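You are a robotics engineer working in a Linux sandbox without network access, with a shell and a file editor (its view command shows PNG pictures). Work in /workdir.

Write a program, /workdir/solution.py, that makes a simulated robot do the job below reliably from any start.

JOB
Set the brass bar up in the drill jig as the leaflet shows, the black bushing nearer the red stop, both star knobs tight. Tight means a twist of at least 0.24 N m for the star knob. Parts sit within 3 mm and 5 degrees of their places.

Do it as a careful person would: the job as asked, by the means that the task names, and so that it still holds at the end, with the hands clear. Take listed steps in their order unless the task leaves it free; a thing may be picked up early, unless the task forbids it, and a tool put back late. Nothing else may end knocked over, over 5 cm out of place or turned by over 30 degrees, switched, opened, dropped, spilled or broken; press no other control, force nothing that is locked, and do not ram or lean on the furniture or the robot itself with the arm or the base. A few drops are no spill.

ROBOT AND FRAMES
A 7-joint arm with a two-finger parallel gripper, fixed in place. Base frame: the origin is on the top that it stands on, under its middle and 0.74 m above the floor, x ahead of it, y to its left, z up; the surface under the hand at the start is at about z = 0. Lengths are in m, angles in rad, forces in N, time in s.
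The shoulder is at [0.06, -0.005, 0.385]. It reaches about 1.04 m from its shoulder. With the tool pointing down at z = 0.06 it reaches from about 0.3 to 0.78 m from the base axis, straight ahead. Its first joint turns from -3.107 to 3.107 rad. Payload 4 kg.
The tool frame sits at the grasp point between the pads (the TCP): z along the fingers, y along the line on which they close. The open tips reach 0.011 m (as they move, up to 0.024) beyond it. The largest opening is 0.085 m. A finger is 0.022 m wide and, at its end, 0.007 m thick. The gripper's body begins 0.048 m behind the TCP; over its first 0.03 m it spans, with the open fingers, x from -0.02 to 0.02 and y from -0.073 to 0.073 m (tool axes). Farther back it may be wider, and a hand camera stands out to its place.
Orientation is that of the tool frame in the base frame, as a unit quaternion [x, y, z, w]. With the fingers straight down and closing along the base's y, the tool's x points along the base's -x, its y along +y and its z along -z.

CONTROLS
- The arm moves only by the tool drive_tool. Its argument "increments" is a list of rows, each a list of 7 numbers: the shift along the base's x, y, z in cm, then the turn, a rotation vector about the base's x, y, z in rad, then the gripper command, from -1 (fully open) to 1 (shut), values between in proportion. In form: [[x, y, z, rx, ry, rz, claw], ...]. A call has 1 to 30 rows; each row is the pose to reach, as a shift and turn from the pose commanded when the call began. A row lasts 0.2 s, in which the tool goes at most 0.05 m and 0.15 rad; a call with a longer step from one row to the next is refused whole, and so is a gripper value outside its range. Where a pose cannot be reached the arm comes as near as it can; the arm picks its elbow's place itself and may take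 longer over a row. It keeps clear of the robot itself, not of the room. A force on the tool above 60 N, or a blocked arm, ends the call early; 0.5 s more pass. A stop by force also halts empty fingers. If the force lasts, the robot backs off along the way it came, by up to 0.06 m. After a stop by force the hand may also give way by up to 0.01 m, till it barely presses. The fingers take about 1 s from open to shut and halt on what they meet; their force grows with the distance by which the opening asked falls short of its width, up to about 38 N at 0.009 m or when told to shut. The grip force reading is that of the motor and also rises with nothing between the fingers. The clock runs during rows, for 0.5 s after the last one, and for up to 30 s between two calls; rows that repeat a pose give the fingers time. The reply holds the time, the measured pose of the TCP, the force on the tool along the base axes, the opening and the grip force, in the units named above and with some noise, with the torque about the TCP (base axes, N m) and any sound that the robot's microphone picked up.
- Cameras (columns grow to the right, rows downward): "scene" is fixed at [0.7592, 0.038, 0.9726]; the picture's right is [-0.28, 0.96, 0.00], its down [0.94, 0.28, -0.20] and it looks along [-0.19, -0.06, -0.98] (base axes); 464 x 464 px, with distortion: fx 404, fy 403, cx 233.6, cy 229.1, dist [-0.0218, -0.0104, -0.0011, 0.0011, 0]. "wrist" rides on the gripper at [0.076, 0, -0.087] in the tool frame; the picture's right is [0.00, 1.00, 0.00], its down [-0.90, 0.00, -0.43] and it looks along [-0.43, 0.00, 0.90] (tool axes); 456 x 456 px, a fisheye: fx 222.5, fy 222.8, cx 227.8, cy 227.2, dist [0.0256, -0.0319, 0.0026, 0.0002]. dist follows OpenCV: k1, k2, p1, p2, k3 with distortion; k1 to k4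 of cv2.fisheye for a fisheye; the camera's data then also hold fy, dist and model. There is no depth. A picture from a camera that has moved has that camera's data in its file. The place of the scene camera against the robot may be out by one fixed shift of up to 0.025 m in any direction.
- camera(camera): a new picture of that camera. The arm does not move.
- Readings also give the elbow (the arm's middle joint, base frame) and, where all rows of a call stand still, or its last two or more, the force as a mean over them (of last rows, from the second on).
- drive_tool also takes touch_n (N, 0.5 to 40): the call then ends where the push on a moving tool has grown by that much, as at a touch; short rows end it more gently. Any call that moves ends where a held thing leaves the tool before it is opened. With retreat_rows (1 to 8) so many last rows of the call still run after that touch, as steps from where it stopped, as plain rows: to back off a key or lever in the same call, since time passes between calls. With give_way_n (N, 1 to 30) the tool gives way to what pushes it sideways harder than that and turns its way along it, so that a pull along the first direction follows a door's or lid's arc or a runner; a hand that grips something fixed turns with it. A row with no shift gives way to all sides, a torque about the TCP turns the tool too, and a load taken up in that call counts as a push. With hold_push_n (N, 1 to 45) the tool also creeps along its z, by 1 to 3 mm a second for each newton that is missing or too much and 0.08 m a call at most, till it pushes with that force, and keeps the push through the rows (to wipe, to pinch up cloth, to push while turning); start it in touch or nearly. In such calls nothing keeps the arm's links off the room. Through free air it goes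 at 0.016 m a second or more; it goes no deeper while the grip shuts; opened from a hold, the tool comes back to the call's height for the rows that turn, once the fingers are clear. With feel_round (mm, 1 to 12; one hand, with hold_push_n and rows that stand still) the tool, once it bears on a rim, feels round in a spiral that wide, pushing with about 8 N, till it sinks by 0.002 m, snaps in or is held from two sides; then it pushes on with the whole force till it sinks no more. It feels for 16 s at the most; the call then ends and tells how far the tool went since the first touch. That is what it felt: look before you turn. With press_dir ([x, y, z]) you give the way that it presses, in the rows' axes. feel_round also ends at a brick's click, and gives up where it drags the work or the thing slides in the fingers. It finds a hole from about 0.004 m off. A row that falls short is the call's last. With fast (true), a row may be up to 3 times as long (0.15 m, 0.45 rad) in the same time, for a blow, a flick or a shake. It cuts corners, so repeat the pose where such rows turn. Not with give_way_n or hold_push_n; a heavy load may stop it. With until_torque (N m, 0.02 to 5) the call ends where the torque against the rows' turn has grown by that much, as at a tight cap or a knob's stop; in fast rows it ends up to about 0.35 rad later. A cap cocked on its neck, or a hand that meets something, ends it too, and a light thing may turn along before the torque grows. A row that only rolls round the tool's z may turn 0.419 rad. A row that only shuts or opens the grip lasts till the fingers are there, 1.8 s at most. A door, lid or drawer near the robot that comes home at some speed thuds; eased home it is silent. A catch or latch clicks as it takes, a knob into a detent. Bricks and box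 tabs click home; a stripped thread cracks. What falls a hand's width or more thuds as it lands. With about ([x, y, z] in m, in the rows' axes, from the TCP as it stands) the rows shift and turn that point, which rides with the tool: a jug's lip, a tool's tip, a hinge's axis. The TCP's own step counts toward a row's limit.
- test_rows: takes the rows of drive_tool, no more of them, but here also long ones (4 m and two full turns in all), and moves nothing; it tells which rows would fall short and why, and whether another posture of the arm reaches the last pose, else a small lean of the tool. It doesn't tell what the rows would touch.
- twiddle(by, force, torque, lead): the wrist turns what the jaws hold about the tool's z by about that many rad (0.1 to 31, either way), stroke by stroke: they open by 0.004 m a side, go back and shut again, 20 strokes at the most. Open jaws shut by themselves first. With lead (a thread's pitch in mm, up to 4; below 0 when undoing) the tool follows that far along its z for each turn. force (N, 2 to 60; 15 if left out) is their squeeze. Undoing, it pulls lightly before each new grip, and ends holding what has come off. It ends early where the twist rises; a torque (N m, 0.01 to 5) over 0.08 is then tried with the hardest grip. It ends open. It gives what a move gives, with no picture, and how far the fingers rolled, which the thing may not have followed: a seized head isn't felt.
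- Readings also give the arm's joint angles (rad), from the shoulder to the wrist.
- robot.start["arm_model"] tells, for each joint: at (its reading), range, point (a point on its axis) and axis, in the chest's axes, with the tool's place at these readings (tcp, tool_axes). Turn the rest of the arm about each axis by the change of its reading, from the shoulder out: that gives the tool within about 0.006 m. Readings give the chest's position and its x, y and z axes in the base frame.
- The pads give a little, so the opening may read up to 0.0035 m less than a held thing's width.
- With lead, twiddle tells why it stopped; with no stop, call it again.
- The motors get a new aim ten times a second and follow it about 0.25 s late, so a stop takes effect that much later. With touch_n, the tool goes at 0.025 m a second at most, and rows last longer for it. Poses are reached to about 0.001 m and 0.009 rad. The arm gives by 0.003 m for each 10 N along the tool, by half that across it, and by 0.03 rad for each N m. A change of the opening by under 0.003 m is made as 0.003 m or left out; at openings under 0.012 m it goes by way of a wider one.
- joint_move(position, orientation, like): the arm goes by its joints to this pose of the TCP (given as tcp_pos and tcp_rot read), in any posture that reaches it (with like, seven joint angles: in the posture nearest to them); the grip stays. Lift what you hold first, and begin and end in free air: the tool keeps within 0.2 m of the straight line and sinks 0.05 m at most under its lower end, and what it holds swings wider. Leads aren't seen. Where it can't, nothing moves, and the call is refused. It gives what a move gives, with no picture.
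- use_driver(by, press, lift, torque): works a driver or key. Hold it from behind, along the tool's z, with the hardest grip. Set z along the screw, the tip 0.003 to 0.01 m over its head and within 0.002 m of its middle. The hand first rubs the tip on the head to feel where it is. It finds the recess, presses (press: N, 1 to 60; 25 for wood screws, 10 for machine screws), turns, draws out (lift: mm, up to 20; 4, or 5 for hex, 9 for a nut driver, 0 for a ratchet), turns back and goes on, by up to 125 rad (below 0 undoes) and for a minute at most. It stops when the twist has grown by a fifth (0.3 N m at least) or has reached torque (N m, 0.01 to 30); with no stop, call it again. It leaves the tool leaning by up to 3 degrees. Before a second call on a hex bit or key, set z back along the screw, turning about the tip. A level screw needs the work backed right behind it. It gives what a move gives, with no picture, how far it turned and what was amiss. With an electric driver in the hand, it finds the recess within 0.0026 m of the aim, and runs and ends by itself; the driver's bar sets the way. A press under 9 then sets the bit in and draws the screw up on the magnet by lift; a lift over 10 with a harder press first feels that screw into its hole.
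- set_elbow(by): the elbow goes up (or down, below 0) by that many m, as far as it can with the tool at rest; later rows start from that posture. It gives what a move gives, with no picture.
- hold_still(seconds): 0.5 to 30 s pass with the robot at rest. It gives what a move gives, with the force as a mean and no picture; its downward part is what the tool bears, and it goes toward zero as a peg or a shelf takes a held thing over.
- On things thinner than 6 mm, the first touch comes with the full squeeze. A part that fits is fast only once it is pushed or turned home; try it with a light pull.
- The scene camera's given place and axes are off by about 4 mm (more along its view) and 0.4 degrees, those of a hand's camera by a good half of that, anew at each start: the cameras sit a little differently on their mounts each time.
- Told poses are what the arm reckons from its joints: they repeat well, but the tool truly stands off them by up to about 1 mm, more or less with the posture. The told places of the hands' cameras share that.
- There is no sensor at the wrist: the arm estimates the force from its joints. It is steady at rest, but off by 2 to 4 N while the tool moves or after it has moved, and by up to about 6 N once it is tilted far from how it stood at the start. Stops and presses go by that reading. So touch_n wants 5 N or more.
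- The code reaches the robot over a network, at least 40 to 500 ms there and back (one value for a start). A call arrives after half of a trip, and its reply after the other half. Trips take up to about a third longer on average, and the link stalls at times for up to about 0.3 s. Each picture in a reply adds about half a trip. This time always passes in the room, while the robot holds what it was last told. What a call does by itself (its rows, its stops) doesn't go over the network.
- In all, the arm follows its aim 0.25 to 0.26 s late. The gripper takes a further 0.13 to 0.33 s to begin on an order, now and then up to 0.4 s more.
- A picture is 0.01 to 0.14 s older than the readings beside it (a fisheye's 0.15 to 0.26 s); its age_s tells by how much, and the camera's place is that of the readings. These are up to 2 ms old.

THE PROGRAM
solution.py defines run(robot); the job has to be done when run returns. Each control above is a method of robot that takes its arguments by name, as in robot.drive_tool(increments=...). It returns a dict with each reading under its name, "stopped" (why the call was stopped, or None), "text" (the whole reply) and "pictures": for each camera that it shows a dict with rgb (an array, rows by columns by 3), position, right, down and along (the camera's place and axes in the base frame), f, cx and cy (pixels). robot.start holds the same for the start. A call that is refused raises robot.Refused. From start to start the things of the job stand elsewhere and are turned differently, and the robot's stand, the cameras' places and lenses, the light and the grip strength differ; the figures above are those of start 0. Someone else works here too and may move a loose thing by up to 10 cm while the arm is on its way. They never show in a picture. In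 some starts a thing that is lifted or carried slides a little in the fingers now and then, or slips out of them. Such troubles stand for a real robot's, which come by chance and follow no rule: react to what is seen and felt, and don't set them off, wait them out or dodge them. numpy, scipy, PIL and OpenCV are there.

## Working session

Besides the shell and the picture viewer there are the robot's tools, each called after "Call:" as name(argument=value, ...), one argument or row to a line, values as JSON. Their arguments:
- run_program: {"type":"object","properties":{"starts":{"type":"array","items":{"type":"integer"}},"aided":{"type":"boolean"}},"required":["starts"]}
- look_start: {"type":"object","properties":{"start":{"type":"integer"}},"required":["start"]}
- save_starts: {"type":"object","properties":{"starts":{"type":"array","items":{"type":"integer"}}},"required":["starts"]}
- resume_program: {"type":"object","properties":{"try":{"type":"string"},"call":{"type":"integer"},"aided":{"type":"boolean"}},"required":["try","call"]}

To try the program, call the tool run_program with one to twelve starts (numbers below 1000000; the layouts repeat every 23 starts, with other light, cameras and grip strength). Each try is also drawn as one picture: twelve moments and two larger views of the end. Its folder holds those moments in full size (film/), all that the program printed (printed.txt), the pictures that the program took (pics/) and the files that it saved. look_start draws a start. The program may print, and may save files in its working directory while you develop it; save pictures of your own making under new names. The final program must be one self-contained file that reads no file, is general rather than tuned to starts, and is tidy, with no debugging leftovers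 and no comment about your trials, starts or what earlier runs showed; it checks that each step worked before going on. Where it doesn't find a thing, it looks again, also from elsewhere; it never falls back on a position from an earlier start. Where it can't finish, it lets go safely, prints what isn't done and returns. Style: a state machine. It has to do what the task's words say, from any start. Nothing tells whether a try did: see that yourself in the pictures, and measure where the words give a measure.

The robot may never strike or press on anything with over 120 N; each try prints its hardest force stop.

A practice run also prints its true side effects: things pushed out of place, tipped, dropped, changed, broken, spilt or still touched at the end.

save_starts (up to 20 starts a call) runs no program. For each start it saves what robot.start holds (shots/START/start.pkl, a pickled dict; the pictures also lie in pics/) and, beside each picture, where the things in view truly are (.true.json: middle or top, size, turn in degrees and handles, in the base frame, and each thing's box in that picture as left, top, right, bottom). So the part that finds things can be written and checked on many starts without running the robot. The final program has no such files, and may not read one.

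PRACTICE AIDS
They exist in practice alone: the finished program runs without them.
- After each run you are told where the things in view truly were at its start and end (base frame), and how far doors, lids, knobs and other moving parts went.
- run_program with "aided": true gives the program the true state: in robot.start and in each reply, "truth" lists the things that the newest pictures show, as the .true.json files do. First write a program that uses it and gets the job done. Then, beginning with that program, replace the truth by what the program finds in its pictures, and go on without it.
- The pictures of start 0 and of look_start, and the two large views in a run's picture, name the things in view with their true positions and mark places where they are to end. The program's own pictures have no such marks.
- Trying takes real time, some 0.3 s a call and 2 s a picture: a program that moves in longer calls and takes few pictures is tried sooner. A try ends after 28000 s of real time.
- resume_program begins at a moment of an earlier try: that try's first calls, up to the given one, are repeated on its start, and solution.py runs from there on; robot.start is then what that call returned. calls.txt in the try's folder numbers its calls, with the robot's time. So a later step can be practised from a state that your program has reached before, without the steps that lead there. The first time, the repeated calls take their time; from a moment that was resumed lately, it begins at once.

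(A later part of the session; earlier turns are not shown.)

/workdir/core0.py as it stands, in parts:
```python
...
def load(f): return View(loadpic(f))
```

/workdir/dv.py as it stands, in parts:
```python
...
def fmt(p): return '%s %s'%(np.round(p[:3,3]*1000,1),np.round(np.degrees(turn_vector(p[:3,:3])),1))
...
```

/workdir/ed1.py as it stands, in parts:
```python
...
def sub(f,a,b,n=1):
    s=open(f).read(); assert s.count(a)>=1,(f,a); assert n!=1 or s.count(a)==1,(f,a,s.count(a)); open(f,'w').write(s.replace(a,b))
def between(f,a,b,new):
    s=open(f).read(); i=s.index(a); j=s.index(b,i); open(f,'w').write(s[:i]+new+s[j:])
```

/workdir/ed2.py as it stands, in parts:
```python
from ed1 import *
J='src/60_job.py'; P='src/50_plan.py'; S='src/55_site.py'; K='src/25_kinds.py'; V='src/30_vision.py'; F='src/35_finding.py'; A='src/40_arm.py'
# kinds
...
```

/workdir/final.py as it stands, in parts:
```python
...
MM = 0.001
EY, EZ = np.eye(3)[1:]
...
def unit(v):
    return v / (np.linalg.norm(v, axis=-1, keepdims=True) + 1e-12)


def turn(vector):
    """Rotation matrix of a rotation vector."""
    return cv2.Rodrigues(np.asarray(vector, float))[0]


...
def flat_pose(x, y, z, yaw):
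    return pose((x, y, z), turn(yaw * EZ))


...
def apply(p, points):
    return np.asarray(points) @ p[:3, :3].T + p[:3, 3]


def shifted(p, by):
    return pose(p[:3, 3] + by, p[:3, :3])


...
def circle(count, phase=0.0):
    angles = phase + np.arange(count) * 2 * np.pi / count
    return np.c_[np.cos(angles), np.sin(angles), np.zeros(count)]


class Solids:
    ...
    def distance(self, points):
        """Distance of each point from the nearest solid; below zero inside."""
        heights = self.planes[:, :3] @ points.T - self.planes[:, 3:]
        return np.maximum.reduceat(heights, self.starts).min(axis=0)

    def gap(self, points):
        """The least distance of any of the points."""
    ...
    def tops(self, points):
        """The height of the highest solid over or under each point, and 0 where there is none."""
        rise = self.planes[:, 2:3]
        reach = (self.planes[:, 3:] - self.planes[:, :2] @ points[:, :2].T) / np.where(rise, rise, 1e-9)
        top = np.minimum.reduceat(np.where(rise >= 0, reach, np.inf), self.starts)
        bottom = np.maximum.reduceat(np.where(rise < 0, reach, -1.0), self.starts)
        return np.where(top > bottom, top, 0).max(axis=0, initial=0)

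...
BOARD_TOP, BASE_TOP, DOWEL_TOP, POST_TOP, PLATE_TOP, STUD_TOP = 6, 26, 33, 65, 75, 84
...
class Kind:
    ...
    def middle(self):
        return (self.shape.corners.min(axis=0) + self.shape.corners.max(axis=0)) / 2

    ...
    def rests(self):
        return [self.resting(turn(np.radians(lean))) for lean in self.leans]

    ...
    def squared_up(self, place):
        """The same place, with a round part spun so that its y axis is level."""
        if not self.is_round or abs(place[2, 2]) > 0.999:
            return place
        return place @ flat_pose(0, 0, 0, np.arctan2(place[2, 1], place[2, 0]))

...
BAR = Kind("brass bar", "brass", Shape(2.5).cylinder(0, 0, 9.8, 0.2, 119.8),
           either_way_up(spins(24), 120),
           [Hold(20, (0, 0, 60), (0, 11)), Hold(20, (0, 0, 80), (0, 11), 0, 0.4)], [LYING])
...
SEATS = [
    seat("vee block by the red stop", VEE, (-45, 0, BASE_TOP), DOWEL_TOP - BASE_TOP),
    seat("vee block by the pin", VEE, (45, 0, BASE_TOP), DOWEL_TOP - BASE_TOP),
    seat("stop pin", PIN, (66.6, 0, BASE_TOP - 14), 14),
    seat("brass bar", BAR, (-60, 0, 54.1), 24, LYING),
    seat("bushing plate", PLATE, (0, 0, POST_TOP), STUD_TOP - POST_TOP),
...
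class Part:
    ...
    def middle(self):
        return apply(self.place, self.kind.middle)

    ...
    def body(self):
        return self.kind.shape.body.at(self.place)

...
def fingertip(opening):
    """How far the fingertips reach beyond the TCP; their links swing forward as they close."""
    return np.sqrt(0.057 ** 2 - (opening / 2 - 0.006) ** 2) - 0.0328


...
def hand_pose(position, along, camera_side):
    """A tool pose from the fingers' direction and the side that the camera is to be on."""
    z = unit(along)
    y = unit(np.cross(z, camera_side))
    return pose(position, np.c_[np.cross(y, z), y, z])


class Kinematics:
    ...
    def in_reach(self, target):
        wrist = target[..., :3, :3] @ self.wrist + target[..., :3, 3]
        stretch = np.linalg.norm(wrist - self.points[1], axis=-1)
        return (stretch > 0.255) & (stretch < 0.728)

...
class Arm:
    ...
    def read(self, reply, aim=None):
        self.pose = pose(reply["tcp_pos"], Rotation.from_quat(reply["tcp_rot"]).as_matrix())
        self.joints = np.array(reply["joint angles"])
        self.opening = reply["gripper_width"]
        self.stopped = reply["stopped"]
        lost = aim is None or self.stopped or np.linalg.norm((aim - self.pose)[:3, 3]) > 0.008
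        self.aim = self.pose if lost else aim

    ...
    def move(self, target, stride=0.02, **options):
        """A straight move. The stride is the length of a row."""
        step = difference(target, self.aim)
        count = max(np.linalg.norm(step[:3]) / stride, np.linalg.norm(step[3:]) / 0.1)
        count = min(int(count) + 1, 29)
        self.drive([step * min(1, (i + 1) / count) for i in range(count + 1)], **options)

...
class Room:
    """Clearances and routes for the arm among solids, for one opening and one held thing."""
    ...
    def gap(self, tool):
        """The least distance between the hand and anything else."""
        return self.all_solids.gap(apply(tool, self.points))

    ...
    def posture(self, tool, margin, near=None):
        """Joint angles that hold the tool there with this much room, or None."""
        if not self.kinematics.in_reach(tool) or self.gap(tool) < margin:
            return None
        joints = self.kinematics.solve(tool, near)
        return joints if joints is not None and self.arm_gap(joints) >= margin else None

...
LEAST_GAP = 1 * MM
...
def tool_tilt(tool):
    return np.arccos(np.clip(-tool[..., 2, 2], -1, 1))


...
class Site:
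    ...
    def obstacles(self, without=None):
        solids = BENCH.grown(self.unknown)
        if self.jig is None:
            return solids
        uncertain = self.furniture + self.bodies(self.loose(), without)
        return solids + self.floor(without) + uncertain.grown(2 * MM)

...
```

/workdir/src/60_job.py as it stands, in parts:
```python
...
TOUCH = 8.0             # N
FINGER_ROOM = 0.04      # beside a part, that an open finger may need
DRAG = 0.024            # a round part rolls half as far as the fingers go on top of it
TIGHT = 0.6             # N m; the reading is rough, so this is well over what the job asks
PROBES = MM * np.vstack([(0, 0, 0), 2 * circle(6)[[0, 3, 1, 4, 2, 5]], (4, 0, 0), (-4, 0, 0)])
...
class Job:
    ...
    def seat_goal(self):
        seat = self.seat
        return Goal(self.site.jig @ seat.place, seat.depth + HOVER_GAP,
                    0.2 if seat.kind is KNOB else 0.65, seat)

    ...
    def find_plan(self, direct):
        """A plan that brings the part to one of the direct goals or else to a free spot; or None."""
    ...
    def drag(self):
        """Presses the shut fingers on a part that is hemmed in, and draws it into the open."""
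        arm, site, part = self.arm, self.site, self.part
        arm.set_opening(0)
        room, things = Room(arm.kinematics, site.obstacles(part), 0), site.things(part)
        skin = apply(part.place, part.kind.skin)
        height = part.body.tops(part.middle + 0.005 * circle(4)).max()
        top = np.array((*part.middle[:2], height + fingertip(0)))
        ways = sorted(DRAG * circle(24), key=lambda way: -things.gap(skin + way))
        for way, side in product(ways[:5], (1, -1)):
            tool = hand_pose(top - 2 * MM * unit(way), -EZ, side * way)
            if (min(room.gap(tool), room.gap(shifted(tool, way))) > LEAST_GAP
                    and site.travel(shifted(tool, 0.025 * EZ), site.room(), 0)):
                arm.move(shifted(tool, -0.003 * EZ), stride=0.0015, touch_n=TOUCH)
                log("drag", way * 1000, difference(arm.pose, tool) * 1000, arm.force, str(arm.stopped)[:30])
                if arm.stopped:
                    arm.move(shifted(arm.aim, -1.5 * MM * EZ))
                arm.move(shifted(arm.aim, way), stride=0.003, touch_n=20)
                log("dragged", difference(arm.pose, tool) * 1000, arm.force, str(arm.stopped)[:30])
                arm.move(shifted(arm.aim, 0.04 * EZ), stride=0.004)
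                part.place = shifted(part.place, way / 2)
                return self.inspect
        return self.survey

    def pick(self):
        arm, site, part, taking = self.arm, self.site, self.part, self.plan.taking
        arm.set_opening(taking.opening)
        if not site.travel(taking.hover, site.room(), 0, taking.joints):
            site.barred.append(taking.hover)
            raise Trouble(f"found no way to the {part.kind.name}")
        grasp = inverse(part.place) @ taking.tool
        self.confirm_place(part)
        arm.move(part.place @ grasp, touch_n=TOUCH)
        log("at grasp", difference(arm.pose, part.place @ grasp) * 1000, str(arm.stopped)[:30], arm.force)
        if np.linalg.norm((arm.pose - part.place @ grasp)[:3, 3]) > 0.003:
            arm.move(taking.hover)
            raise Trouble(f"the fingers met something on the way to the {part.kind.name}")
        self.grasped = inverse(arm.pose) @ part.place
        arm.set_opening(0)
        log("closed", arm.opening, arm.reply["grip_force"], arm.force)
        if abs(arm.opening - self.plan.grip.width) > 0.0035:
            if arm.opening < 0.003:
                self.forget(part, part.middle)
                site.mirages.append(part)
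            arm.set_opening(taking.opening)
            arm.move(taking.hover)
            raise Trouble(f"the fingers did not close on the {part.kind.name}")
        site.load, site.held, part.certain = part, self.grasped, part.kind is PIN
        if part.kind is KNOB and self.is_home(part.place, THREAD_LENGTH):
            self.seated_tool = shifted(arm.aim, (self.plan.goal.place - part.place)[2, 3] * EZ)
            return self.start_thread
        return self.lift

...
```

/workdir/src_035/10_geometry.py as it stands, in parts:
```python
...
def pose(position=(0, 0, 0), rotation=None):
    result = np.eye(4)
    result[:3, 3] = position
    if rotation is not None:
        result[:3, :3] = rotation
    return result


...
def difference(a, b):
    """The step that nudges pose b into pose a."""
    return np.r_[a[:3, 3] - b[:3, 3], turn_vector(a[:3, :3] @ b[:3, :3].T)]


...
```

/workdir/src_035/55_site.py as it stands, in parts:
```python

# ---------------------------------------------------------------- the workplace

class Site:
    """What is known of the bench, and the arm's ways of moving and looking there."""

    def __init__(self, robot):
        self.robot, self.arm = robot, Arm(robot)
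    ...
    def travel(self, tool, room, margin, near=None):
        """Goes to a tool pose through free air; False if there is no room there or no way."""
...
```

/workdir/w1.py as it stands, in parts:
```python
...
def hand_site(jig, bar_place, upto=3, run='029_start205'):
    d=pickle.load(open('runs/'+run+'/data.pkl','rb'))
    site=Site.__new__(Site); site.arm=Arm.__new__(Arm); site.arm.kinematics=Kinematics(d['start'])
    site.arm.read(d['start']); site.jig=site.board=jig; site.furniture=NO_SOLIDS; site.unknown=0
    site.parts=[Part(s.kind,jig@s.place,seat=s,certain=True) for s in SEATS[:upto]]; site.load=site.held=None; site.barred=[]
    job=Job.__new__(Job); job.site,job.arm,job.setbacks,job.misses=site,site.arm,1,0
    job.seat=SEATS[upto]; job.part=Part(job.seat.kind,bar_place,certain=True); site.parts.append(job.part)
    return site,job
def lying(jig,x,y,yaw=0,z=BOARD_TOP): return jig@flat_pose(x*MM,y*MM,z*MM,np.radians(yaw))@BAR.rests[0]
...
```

```bash
cd /workdir; export OMP_NUM_THREADS=1 OPENBLAS_NUM_THREADS=1; cat > w2.py <<'E'
from w1 import *
import builtins; builtins.log=lambda *a:None
import dv; dv.log=lambda *a:None
def drag_option(site,part,offs):
    room, things = Room(site.arm.kinematics, site.obstacles(part), 0), site.things(part)
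    skin = apply(part.place, part.kind.skin)
    ways = sorted(DRAG * circle(24), key=lambda way: -things.gap(skin + way))
    for by in offs:
        spot=part.middle+by*part.place[:3,2]
        height = part.body.tops(spot + 0.005 * circle(4)).max()
        top = np.array((*spot[:2], height + fingertip(0)))
        for way, side in product(ways[:5], (1, -1)):
            tool = hand_pose(top - 2 * MM * unit(way), -EZ, side * way)
            if min(room.gap(tool), room.gap(shifted(tool, way))) > LEAST_GAP and room.posture(shifted(tool,0.025*EZ),0) is not None: return by
    return None
JIGS=[]
for n in range(23):
    for t in json.load(open('shots/%d/pics/000_scene.true.json'%n)):
        if t['name']=='jig base': JIGS.append(flat_pose(*t['centre'][:2],0,np.radians(t['yaw'])))
def case(rng,upto):
    jig=JIGS[rng.integers(len(JIGS))]; kind=SEATS[upto].kind; ri=rng.integers(len(kind.rests)); rest=kind.rests[ri]
    side=rng.choice([0,1,2,3],p=[.35,.35,.15,.15]); out=np.array([(0,1,0),(0,-1,0),(1,0,0),(-1,0,0)][side],float); tang=np.cross(EZ,out)
    yaw=rng.uniform(0,6.28) if kind is not BAR else np.arctan2(tang[1],tang[0])+rng.normal()*0.1
    p=flat_pose(0,0,BOARD_TOP*MM,yaw)@rest
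    ext=-(apply(p,kind.skin)@out).min(); s=rng.uniform(-1,1)*(0.07 if side<2 else 0.04)
    p=shifted(p,out*((0.055 if side<2 else 0.088)+ext+0.0005)+tang*s)
    site,job=hand_site(jig,jig@p,upto); job.part.place=kind.squared_up(job.part.place)
    return site,job,'%s rest %d at %s yaw %.0f jig %s'%(kind.name,ri,(apply(p,kind.middle)*1000).round(),np.degrees(yaw),fmt(jig))
if __name__=='__main__':
    print([fmt(j) for j in JIGS])
    t0=time.time(); i=0
    while time.time()-t0<float(sys.argv[1]):
        i+=1; rng=np.random.default_rng(i); upto=[3,1,3,4,6,8,2,7][i%8]
        site,job,txt=case(rng,upto); t=time.time(); plan=job.find_plan([job.seat_goal()])
        print(i,txt,'PLAN' if plan else 'drag %s'%drag_option(site,job.part,(0,0.04,-0.04) if upto==3 else (0,)),round(time.time()-t,1),flush=True)
E
python w2.py 150 > w2.out; head -1 w2.out | cut -c1-1200; grep -c PLAN w2.out; grep drag w2.out
```

```text
0Traceback (most recent call last):
  File "/workdir/w2.py", line 19, in <module>
    if t['name']=='jig base': JIGS.append(flat_pose(*t['centre'][:2],0,np.radians(t['yaw'])))
       ~^^^^^^^^
TypeError: string indices must be integers, not 'str'
```

```bash
cd /workdir; export OMP_NUM_THREADS=1 OPENBLAS_NUM_THREADS=1; python - <<'E'
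s=open('w2.py').read()
s=s.replace("for t in json.load(open('shots/%d/pics/000_scene.true.json'%n)):","for t in (lambda x: x if isinstance(x,list) else x.get('things',x))(json.load(open('shots/%d/pics/000_scene.true.json'%n))):")
s=s.replace("for n in range(23):","for n in range(23):\n  if os.path.exists('shots/%d'%n):")
open('w2.py','w').write(s)
E
python w2.py 150 > w2.out; head -1 w2.out | cut -c1-1200; grep -c PLAN w2.out; grep drag w2.out
```

```text
['[441. -44.   0.] [ 0.  0. 45.]', '[405. -80.   0.] [ 0.  0. 45.]', '[405. -80.   0.] [ 0.  0. 45.]', '[343. 280.   0.] [ 0.  0. 90.]', '[ 230. -343.    0.] [0. 0. 0.]', '[441. -44.   0.] [ 0.  0. 45.]', '[441. -45.   0.] [ 0.  0. 45.]', '[ 280. -343.    0.] [0. 0. 0.]', '[ 280. -343.    0.] [0. 0. 0.]', '[ 280. -243.    0.] [0. 0. 0.]', '[441. -45.   0.] [ 0.  0. 45.]', '[370.  26.   0.] [ 0.  0. 45.]', '[ 280. -343.    0.] [0. 0. 0.]', '[309. -16.   0.] [  0.   0. -45.]', '[441. -44.   0.] [ 0.  0. 45.]', '[405.  -9.   0.] [ 0.  0. 45.]']
28
2 brass bar rest 0 at [57. 68. 16.] yaw 178 jig [309. -16.   0.] [  0.   0. -45.] drag 0.04 10.1
3 bushing plate rest 0 at [-12.  99.  11.] yaw 288 jig [ 280. -343.    0.] [0. 0. 0.] drag 0 2.1
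10 brass bar rest 0 at [49. 70. 16.] yaw 176 jig [ 280. -343.    0.] [0. 0. 0.] drag 0 11.2
12 gold drill bushing rest 1 at [-102.   26.   16.] yaw 68 jig [ 280. -243.    0.] [0. 0. 0.] drag None 6.6
18 brass bar rest 0 at [102. -33.  16.] yaw 94 jig [441. -44.   0.] [ 0.  0. 45.] drag 0 10.9
20 gold drill bushing rest 1 at [  3. -70.  16.] yaw 44 jig [441. -44.   0.] [ 0.  0. 45.] drag None 9.4
26 brass bar rest 0 at [-30.  72.  16.] yaw 187 jig [309. -16.   0.] [  0.   0. -45.] drag 0 10.7
32 brass bar rest 0 at [-25. -65.  16.] yaw -0 jig [441. -44.   0.] [ 0.  0. 45.] drag None 12.2
```

```bash
cd /workdir; export OMP_NUM_THREADS=1 OPENBLAS_NUM_THREADS=1; cat ed1.py; cat > w3.py <<'E'
from w2 import *
def drag_options(site,part,tilts=(0,0.15,0.3,0.45),verbose=False):
    room, things = Room(site.arm.kinematics, site.obstacles(part), 0), site.things(part)
    skin = apply(part.place, part.kind.skin)
    ways = sorted(DRAG * circle(24), key=lambda way: -things.gap(skin + way))
    reach = part.body.tops(part.middle + 0.005 * circle(4)).max() - part.middle[2] + fingertip(0)
    for tilt, way, side in product(tilts, ways[:5], (1, -1)):
        lean = turn(tilt * np.cross(EZ, unit(way))); up = lean @ EZ
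        tool = hand_pose(part.middle + reach * up - 2 * MM * unit(way), -up, side * way); path=(way + lean @ way) / 2
        g=room.gap(tool), room.gap(shifted(tool, path)); q=room.posture(shifted(tool,0.025*up),0)
        if verbose: print(tilt,(site.jig[:3,:3].T@way*1000).round(),side,np.round(g,4),q)
        if min(g) > LEAST_GAP and q is not None: return tilt,(site.jig[:3,:3].T@way*1000).round(),side,np.round(np.array(g)*1000,1)
if __name__=='__main__':
    for i in (2,3,10,12,18,20,26,32):
        site,job,txt=case(np.random.default_rng(i),[3,1,3,4,6,8,2,7][i%8]); print(i,txt,drag_options(site,job.part))
    jig=flat_pose(0.405,-0.009,0,np.radians(45)); site,job=hand_site(jig,lying(jig,0.7,65.8)); print(drag_options(site,job.part))
    n=bad=0; from collections import Counter; C=Counter()
    for i in range(100,500):
        site,job,txt=case(np.random.default_rng(i),[3,1,3,4,6,8,2,7][i%8]); o=drag_options(site,job.part); C[job.part.kind.name,o and o[0]]+=1
        if not o: print('none',i,txt)
    for k in sorted(C,key=str): print(k,C[k])
E
python w3.py
```

```text
import re
def sub(f,a,b,n=1):
    s=open(f).read(); assert s.count(a)>=1,(f,a); assert n!=1 or s.count(a)==1,(f,a,s.count(a)); open(f,'w').write(s.replace(a,b))
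def between(f,a,b,new):
    s=open(f).read(); i=s.index(a); j=s.index(b,i); open(f,'w').write(s[:i]+new+s[j:])
2 brass bar rest 0 at [57. 68. 16.] yaw 178 jig [309. -16.   0.] [  0.   0. -45.] (0.15, array([ 0., 24.,  0.]), 1, array([ 1.3, 10.1]))
3 bushing plate rest 0 at [-12.  99.  11.] yaw 288 jig [ 280. -343.    0.] [0. 0. 0.] (0, array([ 0., 24.,  0.]), 1, array([5.5, 5.5]))
10 brass bar rest 0 at [49. 70. 16.] yaw 176 jig [ 280. -343.    0.] [0. 0. 0.] (0, array([ 0., 24.,  0.]), 1, array([2. , 4.5]))
12 gold drill bushing rest 1 at [-102.   26.   16.] yaw 68 jig [ 280. -243.    0.] [0. 0. 0.] (0.3, array([-21., -12.,   0.]), 1, array([ 2.5, 12.2]))
18 brass bar rest 0 at [102. -33.  16.] yaw 94 jig [441. -44.   0.] [ 0.  0. 45.] (0, array([24., -0.,  0.]), 1, array([ 1.3, 18.7]))
20 gold drill bushing rest 1 at [  3. -70.  16.] yaw 44 jig [441. -44.   0.] [ 0.  0. 45.] (0.15, array([ -0., -24.,   0.]), 1, array([ 3.6, 17.4]))
26 brass bar rest 0 at [-30.  72.  16.] yaw 187 jig [309. -16.   0.] [  0.   0. -45.] (0, array([ 0., 24.,  0.]), 1, array([4.2, 3.8]))
32 brass bar rest 0 at [-25. -65.  16.] yaw -0 jig [441. -44.   0.] [ 0.  0. 45.] (0.3, array([ -0., -24.,   0.]), 1, array([ 1.8, 13.6]))
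(0.3, array([ 6., 23.,  0.]), 1, array([1.8, 9.1]))
none 102 stop pin rest 0 at [-28. -60.  34.] yaw 296 jig [ 280. -343.    0.] [0. 0. 0.]
none 118 stop pin rest 1 at [-98.  23.  11.] yaw 100 jig [441. -45.   0.] [ 0.  0. 45.]
none 126 stop pin rest 0 at [-93. -38.  34.] yaw 24 jig [ 230. -343.    0.] [0. 0. 0.]
none 142 stop pin rest 0 at [-64.  60.  34.] yaw 233 jig [441. -44.   0.] [ 0.  0. 45.]
none 150 stop pin rest 0 at [-93.  13.  34.] yaw 282 jig [ 280. -343.    0.] [0. 0. 0.]
none 163 bushing plate rest 0 at [-42. 115.  11.] yaw 204 jig [ 280. -343.    0.] [0. 0. 0.]
none 179 bushing plate rest 0 at [-129.   30.   11.] yaw 346 jig [405.  -9.   0.] [ 0.  0. 45.]
none 182 stop pin rest 0 at [28. 60. 34.] yaw 171 jig [ 280. -343.    0.] [0. 0. 0.]
none 190 stop pin rest 1 at [-22.  62.  11.] yaw 356 jig [ 230. -343.    0.] [0. 0. 0.]
none 192 brass bar rest 0 at [-57. -67.  16.] yaw 1 jig [309. -16.   0.] [  0.   0. -45.]
none 195 bushing plate rest 0 at [28. 95. 11.] yaw 282 jig [ 230. -343.    0.] [0. 0. 0.]
none 203 bushing plate rest 0 at [ 38. 115.  11.] yaw 31 jig [441. -44.   0.] [ 0.  0. 45.]
none 206 stop pin rest 1 at [-25. -61.  11.] yaw 359 jig [ 280. -343.    0.] [0. 0. 0.]
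none 214 stop pin rest 0 at [ 56. -60.  34.] yaw 17 jig [441. -44.   0.] [ 0.  0. 45.]
none 219 bushing plate rest 0 at [-68. 102.  11.] yaw 292 jig [405. -80.   0.] [ 0.  0. 45.]
none 222 stop pin rest 0 at [93. 29. 34.] yaw 260 jig [441. -45.   0.] [ 0.  0. 45.]
none 225 vee block rest 2 at [-38. -71.  28.] yaw 359 jig [309. -16.   0.] [  0.   0. -45.]
none 230 stop pin rest 0 at [ 69. -60.  34.] yaw 329 jig [ 280. -243.    0.] [0. 0. 0.]
none 238 stop pin rest 0 at [-93.  -7.  34.] yaw 343 jig [441. -45.   0.] [ 0.  0. 45.]
none 242 brass bar rest 0 at [-100.   30.   16.] yaw -88 jig [370.  26.   0.] [ 0.  0. 45.]
none 246 stop pin rest 0 at [-31.  60.  34.] yaw 282 jig [370.  26.   0.] [ 0.  0. 45.]
none 249 vee block rest 3 at [-108.   37.   21.] yaw 337 jig [370.  26.   0.] [ 0.  0. 45.]
none 254 stop pin rest 0 at [-45. -60.  34.] yaw 270 jig [ 230. -343.    0.] [0. 0. 0.]
none 270 stop pin rest 0 at [ 93. -18.  33.] yaw 174 jig [ 280. -243.    0.] [0. 0. 0.]
none 286 stop pin rest 0 at [ 93. -17.  34.] yaw 29 jig [ 230. -343.    0.] [0. 0. 0.]
none 326 stop pin rest 0 at [ 60. -60.  34.] yaw 313 jig [343. 280.   0.] [ 0.  0. 90.]
none 334 stop pin rest 0 at [-26. -60.  34.] yaw 19 jig [441. -45.   0.] [ 0.  0. 45.]
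none 354 brass bar rest 0 at [-64.  71.  16.] yaw 185 jig [370.  26.   0.] [ 0.  0. 45.]
none 366 stop pin rest 0 at [  1. -60.  34.] yaw 9 jig [441. -44.   0.] [ 0.  0. 45.]
none 371 bushing plate rest 0 at [-138.   33.   11.] yaw 152 jig [405.  -9.   0.] [ 0.  0. 45.]
none 374 stop pin rest 0 at [ 64. -60.  34.] yaw 95 jig [ 280. -343.    0.] [0. 0. 0.]
none 382 stop pin rest 0 at [ 48. -60.  34.] yaw 296 jig [441. -44.   0.] [ 0.  0. 45.]
none 390 stop pin rest 1 at [-96.   0.  11.] yaw 264 jig [441. -45.   0.] [ 0.  0. 45.]
none 402 brass bar rest 0 at [-111.   15.   16.] yaw -102 jig [370.  26.   0.] [ 0.  0. 45.]
none 406 stop pin rest 0 at [ 2. 60. 34.] yaw 353 jig [309. -16.   0.] [  0.   0. -45.]
none 412 gold drill bushing rest 2 at [-55. -70.  16.] yaw 58 jig [309. -16.   0.] [  0.   0. -45.]
none 414 stop pin rest 0 at [  1. -60.  34.] yaw 198 jig [405.  -9.   0.] [ 0.  0. 45.]
none 424 brass bar rest 0 at [-41.  67.  16.] yaw 182 jig [441. -44.   0.] [ 0.  0. 45.]
none 429 star knob rest 3 at [-55.  75.  20.] yaw 249 jig [405. -80.   0.] [ 0.  0. 45.]
none 451 bushing plate rest 0 at [-38. 115.  11.] yaw 329 jig [370.  26.   0.] [ 0.  0. 45.]
none 454 stop pin rest 0 at [-50. -60.  33.] yaw 100 jig [441. -45.   0.] [ 0.  0. 45.]
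none 463 star knob rest 5 at [-64.  72.  19.] yaw 98 jig [370.  26.   0.] [ 0.  0. 45.]
none 470 stop pin rest 0 at [30. 60. 34.] yaw 66 jig [309. -16.   0.] [  0.   0. -45.]
none 478 stop pin rest 0 at [39. 60. 33.] yaw 92 jig [343. 280.   0.] [ 0.  0. 90.]
none 494 stop pin rest 1 at [97.  6. 11.] yaw 278 jig [ 280. -243.    0.] [0. 0. 0.]
none 496 brass bar rest 0 at [-68.  69.  16.] yaw 183 jig [405. -80.   0.] [ 0.  0. 45.]
('brass bar', 0) 50
('brass bar', 0.15) 26
('brass bar', 0.3) 18
('brass bar', None) 6
('bushing plate', 0) 43
('bushing plate', None) 7
('gold drill bushing', 0) 24
('gold drill bushing', 0.15) 14
('gold drill bushing', 0.3) 7
('gold drill bushing', 0.45) 4
('gold drill bushing', None) 1
('star knob', 0) 74
('star knob', 0.15) 19
('star knob', 0.3) 4
('star knob', 0.45) 1
('star knob', None) 2
('stop pin', 0) 19
('stop pin', 0.3) 2
('stop pin', 0.45) 1
('stop pin', None) 28
('vee block', 0) 46
('vee block', 0.15) 1
('vee block', 0.45) 1
('vee block', None) 2
```

```bash
cd /workdir; export OMP_NUM_THREADS=1 OPENBLAS_NUM_THREADS=1; cat > w4.py <<'E'
from w3 import *
def why(site,part,tilts=(0,0.15,0.3,0.45)):
    room, things = Room(site.arm.kinematics, site.obstacles(part), 0), site.things(part)
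    skin = apply(part.place, part.kind.skin)
    ways = sorted(DRAG * circle(24), key=lambda way: -things.gap(skin + way))
    reach = part.body.tops(part.middle + 0.005 * circle(4)).max() - part.middle[2] + fingertip(0)
    for tilt in tilts:
      out=[]
      for way, side in product(ways[:3], (1,)):
        lean = turn(tilt * np.cross(EZ, unit(way))); up = lean @ EZ
        tool = hand_pose(part.middle + reach * up - 2 * MM * unit(way), -up, side * way); path=(way + lean @ way) / 2
        d=room.all_solids.distance(apply(tool,room.points)); k=d.argmin()
        out.append('%s g %.1f %.1f at %s reach %d q %d'%((site.jig[:3,:3].T@way*1000).round()[:2],d[k]*1000,room.gap(shifted(tool, path))*1000,(room.points[k]*1000).round(),site.arm.kinematics.in_reach(shifted(tool,0.025*up)),room.posture(shifted(tool,0.025*up),0) is not None))
      print('  ',tilt,' | '.join(out))
np.set_printoptions(precision=0,legacy='1.25')
jig=flat_pose(0.405,-0.009,0,np.radians(45)); site,job=hand_site(jig,lying(jig,0.7,65.8)); why(site,job.part)
for i in (192,242,354,402,424,163,179,195,412,118,190):
    site,job,txt=case(np.random.default_rng(i),[3,1,3,4,6,8,2,7][i%8]); print(i,txt,job.part.middle*1000, 'PLAN' if job.find_plan([job.seat_goal()]) else 'no plan'); why(site,job.part)
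E
python w4.py | cut -c1-230
```

```text
   0 [ 0. 24.] g -1.0 16.3 at [-11.   0.  24.] reach 1 q 1 | [-6. 23.] g -1.0 13.7 at [-11.   0.  24.] reach 1 q 1 | [ 6. 23.] g -1.0 13.7 at [-11.   0.  24.] reach 1 q 1
   0.15 [ 0. 24.] g 0.5 15.1 at [-11.   0.  24.] reach 1 q 1 | [-6. 23.] g 0.5 11.1 at [-11.   0.  24.] reach 1 q 0 | [ 6. 23.] g 0.5 11.1 at [-11.   0.  24.] reach 1 q 1
   0.3 [ 0. 24.] g 1.8 11.5 at [-11.   0.  24.] reach 0 q 0 | [-6. 23.] g 1.8 9.2 at [-11.   0.  24.] reach 0 q 0 | [ 6. 23.] g 1.8 9.1 at [-11.   0.  24.] reach 1 q 1
   0.45 [ 0. 24.] g 2.9 7.8 at [-11.   0.  24.] reach 0 q 0 | [-6. 23.] g 2.9 7.8 at [-11.  -7.  24.] reach 0 q 0 | [ 6. 23.] g 2.9 7.6 at [-11.   7.  24.] reach 1 q 1
192 brass bar rest 0 at [-57. -67.  16.] yaw 1 jig [309. -16.   0.] [  0.   0. -45.] [222. -23.  16.] no plan
   0 [ -0. -24.] g -1.0 18.7 at [-11.   0.  24.] reach 0 q 0 | [  6. -23.] g -1.0 15.9 at [-11.  -7.  24.] reach 0 q 0 | [ -6. -23.] g -1.0 9.3 at [-11.   7.  24.] reach 0 q 0
   0.15 [ -0. -24.] g 0.5 14.5 at [-11.   0.  24.] reach 0 q 0 | [  6. -23.] g 0.5 15.3 at [-11.   0.  24.] reach 0 q 0 | [ -6. -23.] g 0.5 4.3 at [-11.   0.  24.] reach 0 q 0
   0.3 [ -0. -24.] g 1.8 -3.8 at [-11.   0.  24.] reach 0 q 0 | [  6. -23.] g 1.8 8.5 at [-11.  -7.  24.] reach 0 q 0 | [ -6. -23.] g -0.3 -3.8 at [ 90.  17. -85.] reach 0 q 0
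   0.45 [ -0. -24.] g -15.3 -12.5 at [103.  17. -94.] reach 0 q 0 | [  6. -23.] g 2.9 2.3 at [-11.  -7.  24.] reach 0 q 0 | [ -6. -23.] g -16.9 -16.9 at [103.  17. -94.] reach 0 q 0
242 brass bar rest 0 at [-100.   30.   16.] yaw -88 jig [370.  26.   0.] [ 0.  0. 45.] [278. -24.  16.] no plan
   0 [-24.   0.] g -1.0 18.7 at [-11.   0.  24.] reach 0 q 0 | [-23.  -6.] g -1.0 15.1 at [-11.  -7.  24.] reach 0 q 0 | [-23.   6.] g -1.0 18.7 at [-11.   7.  24.] reach 0 q 0
   0.15 [-24.   0.] g 0.5 15.1 at [-11.   0.  24.] reach 0 q 0 | [-23.  -6.] g 0.5 15.1 at [-11.  -7.  24.] reach 0 q 0 | [-23.   6.] g 0.5 15.1 at [-11.   7.  24.] reach 0 q 0
   0.3 [-24.   0.] g 2.2 11.5 at [-11.   0.  24.] reach 0 q 0 | [-23.  -6.] g 1.8 11.5 at [-11.  -7.  24.] reach 0 q 0 | [-23.   6.] g 1.8 11.3 at [-11.   7.  24.] reach 0 q 0
   0.45 [-24.   0.] g 4.0 7.8 at [-11.  -7.  24.] reach 0 q 0 | [-23.  -6.] g 2.9 7.8 at [-11.  -7.  24.] reach 0 q 0 | [-23.   6.] g 2.9 -3.1 at [-11.   7.  24.] reach 0 q 0
354 brass bar rest 0 at [-64.  71.  16.] yaw 185 jig [370.  26.   0.] [ 0.  0. 45.] [275.  31.  16.] no plan
   0 [ 0. 24.] g 2.8 13.7 at [-11.   0.  24.] reach 0 q 0 | [-6. 23.] g 1.5 17.3 at [-11.  -7.  24.] reach 0 q 0 | [-12.  21.] g 1.1 18.7 at [-11.  -7.  24.] reach 0 q 0
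   0.15 [ 0. 24.] g 4.3 11.2 at [-11.   0.  24.] reach 0 q 0 | [-6. 23.] g 2.9 15.2 at [-11.  -7.  24.] reach 0 q 0 | [-12.  21.] g 2.3 15.2 at [-11.  -7.  24.] reach 0 q 0
   0.3 [ 0. 24.] g 6.0 11.2 at [-11.   0.  24.] reach 0 q 0 | [-6. 23.] g 4.5 7.8 at [-11.  -7.  24.] reach 0 q 0 | [-12.  21.] g 3.8 1.0 at [-11.  -7.  24.] reach 0 q 0
   0.45 [ 0. 24.] g 7.8 7.8 at [-11.   7.  24.] reach 0 q 0 | [-6. 23.] g 6.3 -6.5 at [-11.  -7.  24.] reach 0 q 0 | [-12.  21.] g 1.3 -14.0 at [  85.  -47. -178.] reach 0 q 0
402 brass bar rest 0 at [-111.   15.   16.] yaw -102 jig [370.  26.   0.] [ 0.  0. 45.] [281. -42.  16.] PLAN
   0 [-12.  21.] g 5.5 15.2 at [-18.  21. -16.] reach 0 q 0 | [-17.  17.] g 5.5 18.9 at [-18.  21. -16.] reach 0 q 0 | [-6. 23.] g 5.5 11.2 at [-18.  21. -16.] reach 0 q 0
   0.15 [-12.  21.] g 7.7 15.3 at [-18.  21. -16.] reach 0 q 0 | [-17.  17.] g 7.7 15.3 at [-18.  21. -16.] reach 0 q 0 | [-6. 23.] g 7.7 14.6 at [-18.  21. -16.] reach 0 q 0
   0.3 [-12.  21.] g 9.9 2.8 at [-18.  21. -16.] reach 0 q 0 | [-17.  17.] g 10.8 1.8 at [-8. 13. 14.] reach 0 q 0 | [-6. 23.] g 9.0 4.6 at [-18.  21. -16.] reach 0 q 0
   0.45 [-12.  21.] g 4.9 -12.9 at [ 103.  -17. -118.] reach 0 q 0 | [-17.  17.] g 4.9 -16.0 at [ 103.  -17. -118.] reach 0 q 0 | [-6. 23.] g 3.7 -12.4 at [  85.  -47. -178.] reach 0 q 0
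424 brass bar rest 0 at [-41.  67.  16.] yaw 182 jig [441. -44.   0.] [ 0.  0. 45.] [365. -25.  16.] no plan
   0 [ 0. 24.] g -0.7 4.8 at [-11.   0.  24.] reach 1 q 1 | [-12.  21.] g -1.0 9.9 at [-11.  -7.  24.] reach 1 q 1 | [ 6. 23.] g -1.0 4.1 at [-11.   7.  24.] reach 1 q 1
   0.15 [ 0. 24.] g 0.8 3.7 at [-11.   0.  24.] reach 1 q 1 | [-12.  21.] g 0.5 10.1 at [-11.  -7.  24.] reach 0 q 0 | [ 6. 23.] g 0.5 3.1 at [-11.   7.  24.] reach 1 q 1
   0.3 [ 0. 24.] g 2.4 3.2 at [-11.   0.  24.] reach 0 q 0 | [-12.  21.] g 1.8 7.0 at [-11.  -7.  24.] reach 0 q 0 | [ 6. 23.] g 1.8 2.6 at [-11.   7.  24.] reach 1 q 0
   0.45 [ 0. 24.] g 4.3 -0.1 at [-11.   0.  24.] reach 0 q 0 | [-12.  21.] g 2.9 6.6 at [-11.  -7.  24.] reach 0 q 0 | [ 6. 23.] g 2.9 -0.4 at [-11.   7.  24.] reach 1 q 0
163 bushing plate rest 0 at [-42. 115.  11.] yaw 204 jig [ 280. -343.    0.] [0. 0. 0.] [ 238. -228.   11.] PLAN
   0 [ 0. 24.] g -4.8 -4.8 at [ 4.  7. 24.] reach 1 q 1 | [ 6. 23.] g -4.6 -4.9 at [ 4.  7. 24.] reach 1 q 1 | [-6. 23.] g -4.6 -2.2 at [ 4.  7. 24.] reach 1 q 1
   0.15 [ 0. 24.] g -4.8 -4.8 at [-4.  7. 24.] reach 0 q 0 | [ 6. 23.] g -4.4 -5.0 at [ 4.  7. 24.] reach 1 q 0 | [-6. 23.] g -4.4 -2.0 at [ 4.  7. 24.] reach 0 q 0
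   0.3 [ 0. 24.] g -4.8 -4.8 at [ 4.  7. 24.] reach 0 q 0 | [ 6. 23.] g -4.2 -4.8 at [ 4.  7. 24.] reach 0 q 0 | [-6. 23.] g -4.2 -1.8 at [ 4.  7. 24.] reach 0 q 0
   0.45 [ 0. 24.] g -4.8 -4.8 at [ 4.  7. 24.] reach 0 q 0 | [ 6. 23.] g -4.2 -3.3 at [-4.  7. 24.] reach 0 q 0 | [-6. 23.] g -4.2 -1.6 at [-4.  7. 24.] reach 0 q 0
179 bushing plate rest 0 at [-129.   30.   11.] yaw 346 jig [405.  -9.   0.] [ 0.  0. 45.] [293. -79.  11.] no plan
   0 [-24.   0.] g 9.6 9.6 at [-11.   0.  24.] reach 0 q 0 | [-23.   6.] g 9.6 9.6 at [-11.   0.  24.] reach 0 q 0 | [-23.  -6.] g 9.6 9.6 at [-11.   0.  24.] reach 0 q 0
   0.15 [-24.   0.] g 7.9 6.1 at [11.  0. 24.] reach 0 q 0 | [-23.   6.] g 7.9 6.1 at [11.  0. 24.] reach 0 q 0 | [-23.  -6.] g 7.9 6.1 at [11.  0. 24.] reach 0 q 0
   0.3 [-24.   0.] g 6.1 2.6 at [11.  0. 24.] reach 0 q 0 | [-23.   6.] g 6.1 2.6 at [11.  0. 24.] reach 0 q 0 | [-23.  -6.] g 6.1 2.6 at [11.  0. 24.] reach 0 q 0
   0.45 [-24.   0.] g 4.3 -0.9 at [11.  0. 24.] reach 0 q 0 | [-23.   6.] g 4.3 -0.9 at [11.  0. 24.] reach 0 q 0 | [-23.  -6.] g 4.3 -0.9 at [11.  0. 24.] reach 1 q 1
195 bushing plate rest 0 at [28. 95. 11.] yaw 282 jig [ 230. -343.    0.] [0. 0. 0.] [ 258. -248.   11.] no plan
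   0 [ 0. 24.] g 1.5 -4.9 at [11.  7. 24.] reach 1 q 1 | [ 6. 23.] g 1.8 -4.5 at [11.  0. 24.] reach 1 q 1 | [-6. 23.] g -0.0 -1.8 at [11.  7. 24.] reach 1 q 1
   0.15 [ 0. 24.] g 0.4 -4.9 at [11.  7. 16.] reach 1 q 1 | [ 6. 23.] g 0.4 -4.7 at [11.  0. 16.] reach 1 q 1 | [-6. 23.] g -0.6 -1.6 at [11.  7. 24.] reach 1 q 1
   0.3 [ 0. 24.] g -1.6 -4.9 at [11.  7. 16.] reach 0 q 0 | [ 6. 23.] g -1.0 -4.7 at [11.  0. 16.] reach 1 q 1 | [-6. 23.] g -1.5 -1.8 at [11.  7. 16.] reach 0 q 0
   0.45 [ 0. 24.] g -2.8 -4.9 at [11.  7. 16.] reach 0 q 0 | [ 6. 23.] g -1.3 -4.5 at [11.  0. 16.] reach 1 q 0 | [-6. 23.] g -1.2 -2.1 at [11.  7. 16.] reach 0 q 0
412 gold drill bushing rest 2 at [-55. -70.  16.] yaw 58 jig [309. -16.   0.] [  0.   0. -45.] [221. -26.  16.] no plan
   0 [ -0. -24.] g -2.1 21.6 at [-18. -34. -21.] reach 0 q 0 | [ -6. -23.] g 1.9 11.0 at [-11.   7.  24.] reach 0 q 0 | [  6. -23.] g -2.2 11.2 at [-11. -34. -21.] reach 0 q 0
   0.15 [ -0. -24.] g 3.7 13.1 at [-11.   7.  24.] reach 0 q 0 | [ -6. -23.] g 3.4 6.2 at [-11.   7.  24.] reach 0 q 0 | [  6. -23.] g -0.1 14.1 at [-18. -34. -21.] reach 0 q 0
   0.3 [ -0. -24.] g 2.5 -1.0 at [ 90.  17. -85.] reach 0 q 0 | [ -6. -23.] g 2.5 -1.0 at [ 90.  17. -85.] reach 0 q 0 | [  6. -23.] g 4.6 7.0 at [-11.  -7.  24.] reach 0 q 0
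   0.45 [ -0. -24.] g -12.6 -14.4 at [103.  17. -94.] reach 0 q 0 | [ -6. -23.] g -16.7 -16.6 at [ 90.  17. -85.] reach 0 q 0 | [  6. -23.] g 6.5 0.6 at [-11.  -7.  24.] reach 0 q 0
118 stop pin rest 1 at [-98.  23.  11.] yaw 100 jig [441. -45.   0.] [ 0.  0. 45.] [356. -98.  11.] no plan
   0 [-24.   0.] g -3.0 8.7 at [-11.   0.  24.] reach 1 q 1 | [-23.  -6.] g -4.6 8.7 at [-18. -21. -16.] reach 1 q 1 | [-23.   6.] g -4.3 8.7 at [-11.   7.  24.] reach 1 q 1
   0.15 [-24.   0.] g -2.3 5.2 at [-11.   0.  24.] reach 1 q 1 | [-23.  -6.] g -3.7 5.2 at [-11.  -7.  24.] reach 1 q 1 | [-23.   6.] g -3.7 5.2 at [-11.   7.  24.] reach 1 q 1
   0.3 [-24.   0.] g -1.3 1.7 at [-11.   0.  24.] reach 1 q 1 | [-23.  -6.] g -2.8 1.7 at [-11.  -7.  24.] reach 1 q 1 | [-23.   6.] g -2.8 1.7 at [-11.   7.  24.] reach 0 q 0
   0.45 [-24.   0.] g -0.2 -1.7 at [-11.   0.  24.] reach 1 q 1 | [-23.  -6.] g -1.7 -1.7 at [-11.  -7.  24.] reach 1 q 1 | [-23.   6.] g -1.7 -1.7 at [-11.   7.  24.] reach 0 q 0
190 stop pin rest 1 at [-22.  62.  11.] yaw 356 jig [ 230. -343.    0.] [0. 0. 0.] [ 208. -281.   11.] no plan
   0 [ 0. 24.] g -5.8 9.7 at [-11.   0.  24.] reach 1 q 1 | [ 6. 23.] g -7.1 9.7 at [-11.   7.  24.] reach 1 q 1 | [-6. 23.] g -7.1 9.2 at [-11.  -7.  24.] reach 1 q 1
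   0.15 [ 0. 24.] g -4.9 6.2 at [-11.   0.  24.] reach 1 q 1 | [ 6. 23.] g -6.3 6.2 at [-11.   7.  24.] reach 1 q 1 | [-6. 23.] g -6.3 6.2 at [-11.  -7.  24.] reach 1 q 1
   0.3 [ 0. 24.] g -3.8 2.7 at [-11.   0.  24.] reach 0 q 0 | [ 6. 23.] g -5.3 2.7 at [-11.   7.  24.] reach 0 q 0 | [-6. 23.] g -5.3 2.7 at [-11.  -7.  24.] reach 0 q 0
   0.45 [ 0. 24.] g -2.6 -0.8 at [-11.   0.  24.] reach 0 q 0 | [ 6. 23.] g -4.0 -0.8 at [-11.   7.  24.] reach 0 q 0 | [-6. 23.] g -4.0 -0.8 at [-11.  -7.  24.] reach 0 q 0
```

```bash
cd /workdir; export OMP_NUM_THREADS=1 OPENBLAS_NUM_THREADS=1; python - <<'E'
from ed1 import *
f='src/60_job.py'
sub(f,"DRAG = 0.024            # a round part rolls half as far as the fingers go on top of it\n","")
between(f,"        room, things = Room(arm.kinematics, site.obstacles(part), 0), site.things(part)\n","    def pick(self):",
'''        for tool, path in site.ways_to_drag(part):
            if site.travel(shifted(tool, 0.025 * EZ), site.room(), 0):
                arm.move(shifted(tool, -0.003 * EZ), stride=0.0015, touch_n=TOUCH)
                log("drag", path * 1000, round(tool_tilt(tool), 2), difference(arm.pose, tool) * 1000, arm.force, str(arm.stopped)[:30])
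                if arm.stopped:
                    arm.move(shifted(arm.aim, -1.5 * MM * EZ))
                arm.move(shifted(arm.aim, path), stride=0.003, touch_n=20)
                log("dragged", difference(arm.pose, tool) * 1000, arm.force, str(arm.stopped)[:30])
                arm.move(shifted(arm.aim, 0.04 * EZ), stride=0.004)
                part.place = shifted(part.place, path * (0.5, 0.5, 0))
                return self.inspect
        return self.survey

''')
f='src/55_site.py'
s=open(f).read().rstrip('\n')+'''

    def ways_to_drag(self, part):
        """Poses of the shut fingers on top of a part, each with a path that draws it into the open.
        A round part rolls half as far as the fingers go, and so works its way back across the tips."""
        room, things = Room(self.arm.kinematics, self.obstacles(part), 0), self.things(part)
        skin = apply(part.place, part.kind.skin)
        ways = sorted(circle(24), key=lambda way: -things.gap(skin + 0.024 * way))
        leans = [np.zeros(3)] + [tilt * axis for tilt in (0.2, 0.4) for axis in circle(8)]
        for lean, (ahead, length), way, side in product(leans, DRAGS, ways[:5], (1, -1)):
            tool = hand_pose(part.middle + 0.06 * EZ + ahead * way, -EZ, side * way)
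            tool = pose(apply(tool, (0, 0, fingertip(0))), turn(lean) @ tool[:3, :3])
            tool = tool @ pose((0, 0, -fingertip(0)))
            for _ in range(4):
                tool = shifted(tool, -part.body.gap(apply(tool, room.points)) * EZ)
            path = length * (way + turn(lean) @ way) / 2
            if min(room.gap(tool), room.gap(shifted(tool, path))) > LEAST_GAP:
                yield tool, path
'''
open(f,'w').write(s)
sub(f,"# ---------------------------------------------------------------- the workplace\n\nclass Site:","# ---------------------------------------------------------------- the workplace\n\nDRAGS = (-0.002, 0.024), (0.003, 0.014)     # the fingertips' start from a part's middle, and travel\n\n\nclass Site:")
E
grep -n "def gap" -A14 src/10_geometry.py; grep -n "def distance" -A14 src/10_geometry.py; grep -n "def tops" -A16 src/10_geometry.py
```

```text
96:    def gap(self, points):
97-        """The least distance of any of the points."""
98-        low, high = points.min(axis=0), points.max(axis=0)
99-        normals, offsets = self.planes[:, :3], self.planes[:, 3]
100-        bounds = np.maximum.reduceat(np.minimum(normals * low, normals * high).sum(axis=1) - offsets,
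101-                                     self.starts)
102-        least = np.inf
103-        for i in bounds.argsort():
104-            if bounds[i] >= least:
105-                break
106-            solid = self.solids[i]
107-            least = min(least, (solid[:, :3] @ points.T - solid[:, 3:]).max(axis=0).min())
108-        return least
109-
110-    def tops(self, points):
91:    def distance(self, points):
92-        """Distance of each point from the nearest solid; below zero inside."""
93-        heights = self.planes[:, :3] @ points.T - self.planes[:, 3:]
94-        return np.maximum.reduceat(heights, self.starts).min(axis=0)
95-
96-    def gap(self, points):
97-        """The least distance of any of the points."""
98-        low, high = points.min(axis=0), points.max(axis=0)
99-        normals, offsets = self.planes[:, :3], self.planes[:, 3]
100-        bounds = np.maximum.reduceat(np.minimum(normals * low, normals * high).sum(axis=1) - offsets,
101-                                     self.starts)
102-        least = np.inf
103-        for i in bounds.argsort():
104-            if bounds[i] >= least:
105-                break
110:    def tops(self, points):
111-        """The height of the highest solid over or under each point, and 0 where there is none."""
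112-        rise = self.planes[:, 2:3]
113-        reach = (self.planes[:, 3:] - self.planes[:, :2] @ points[:, :2].T) / np.where(rise, rise, 1e-9)
114-        top = np.minimum.reduceat(np.where(rise >= 0, reach, np.inf), self.starts)
115-        bottom = np.maximum.reduceat(np.where(rise < 0, reach, -1.0), self.starts)
116-        return np.where(top > bottom, top, 0).max(axis=0, initial=0)
117-
118-    def hide(self, points, eye, slack=0.3 * MM):
119-        """Which points are hidden from the eye."""
120-        if not self.solids or not len(points):
121-            return np.zeros(len(points), bool)
122-        if len(points) > 600:
123-            return np.concatenate([self.hide(some, eye, slack)
124-                                   for some in np.array_split(points, len(points) // 300)])
125-        height = self.planes[:, :3] @ points.T - self.planes[:, 3:] + slack
126-        rate = self.planes[:, :3] @ (eye - points).T
```

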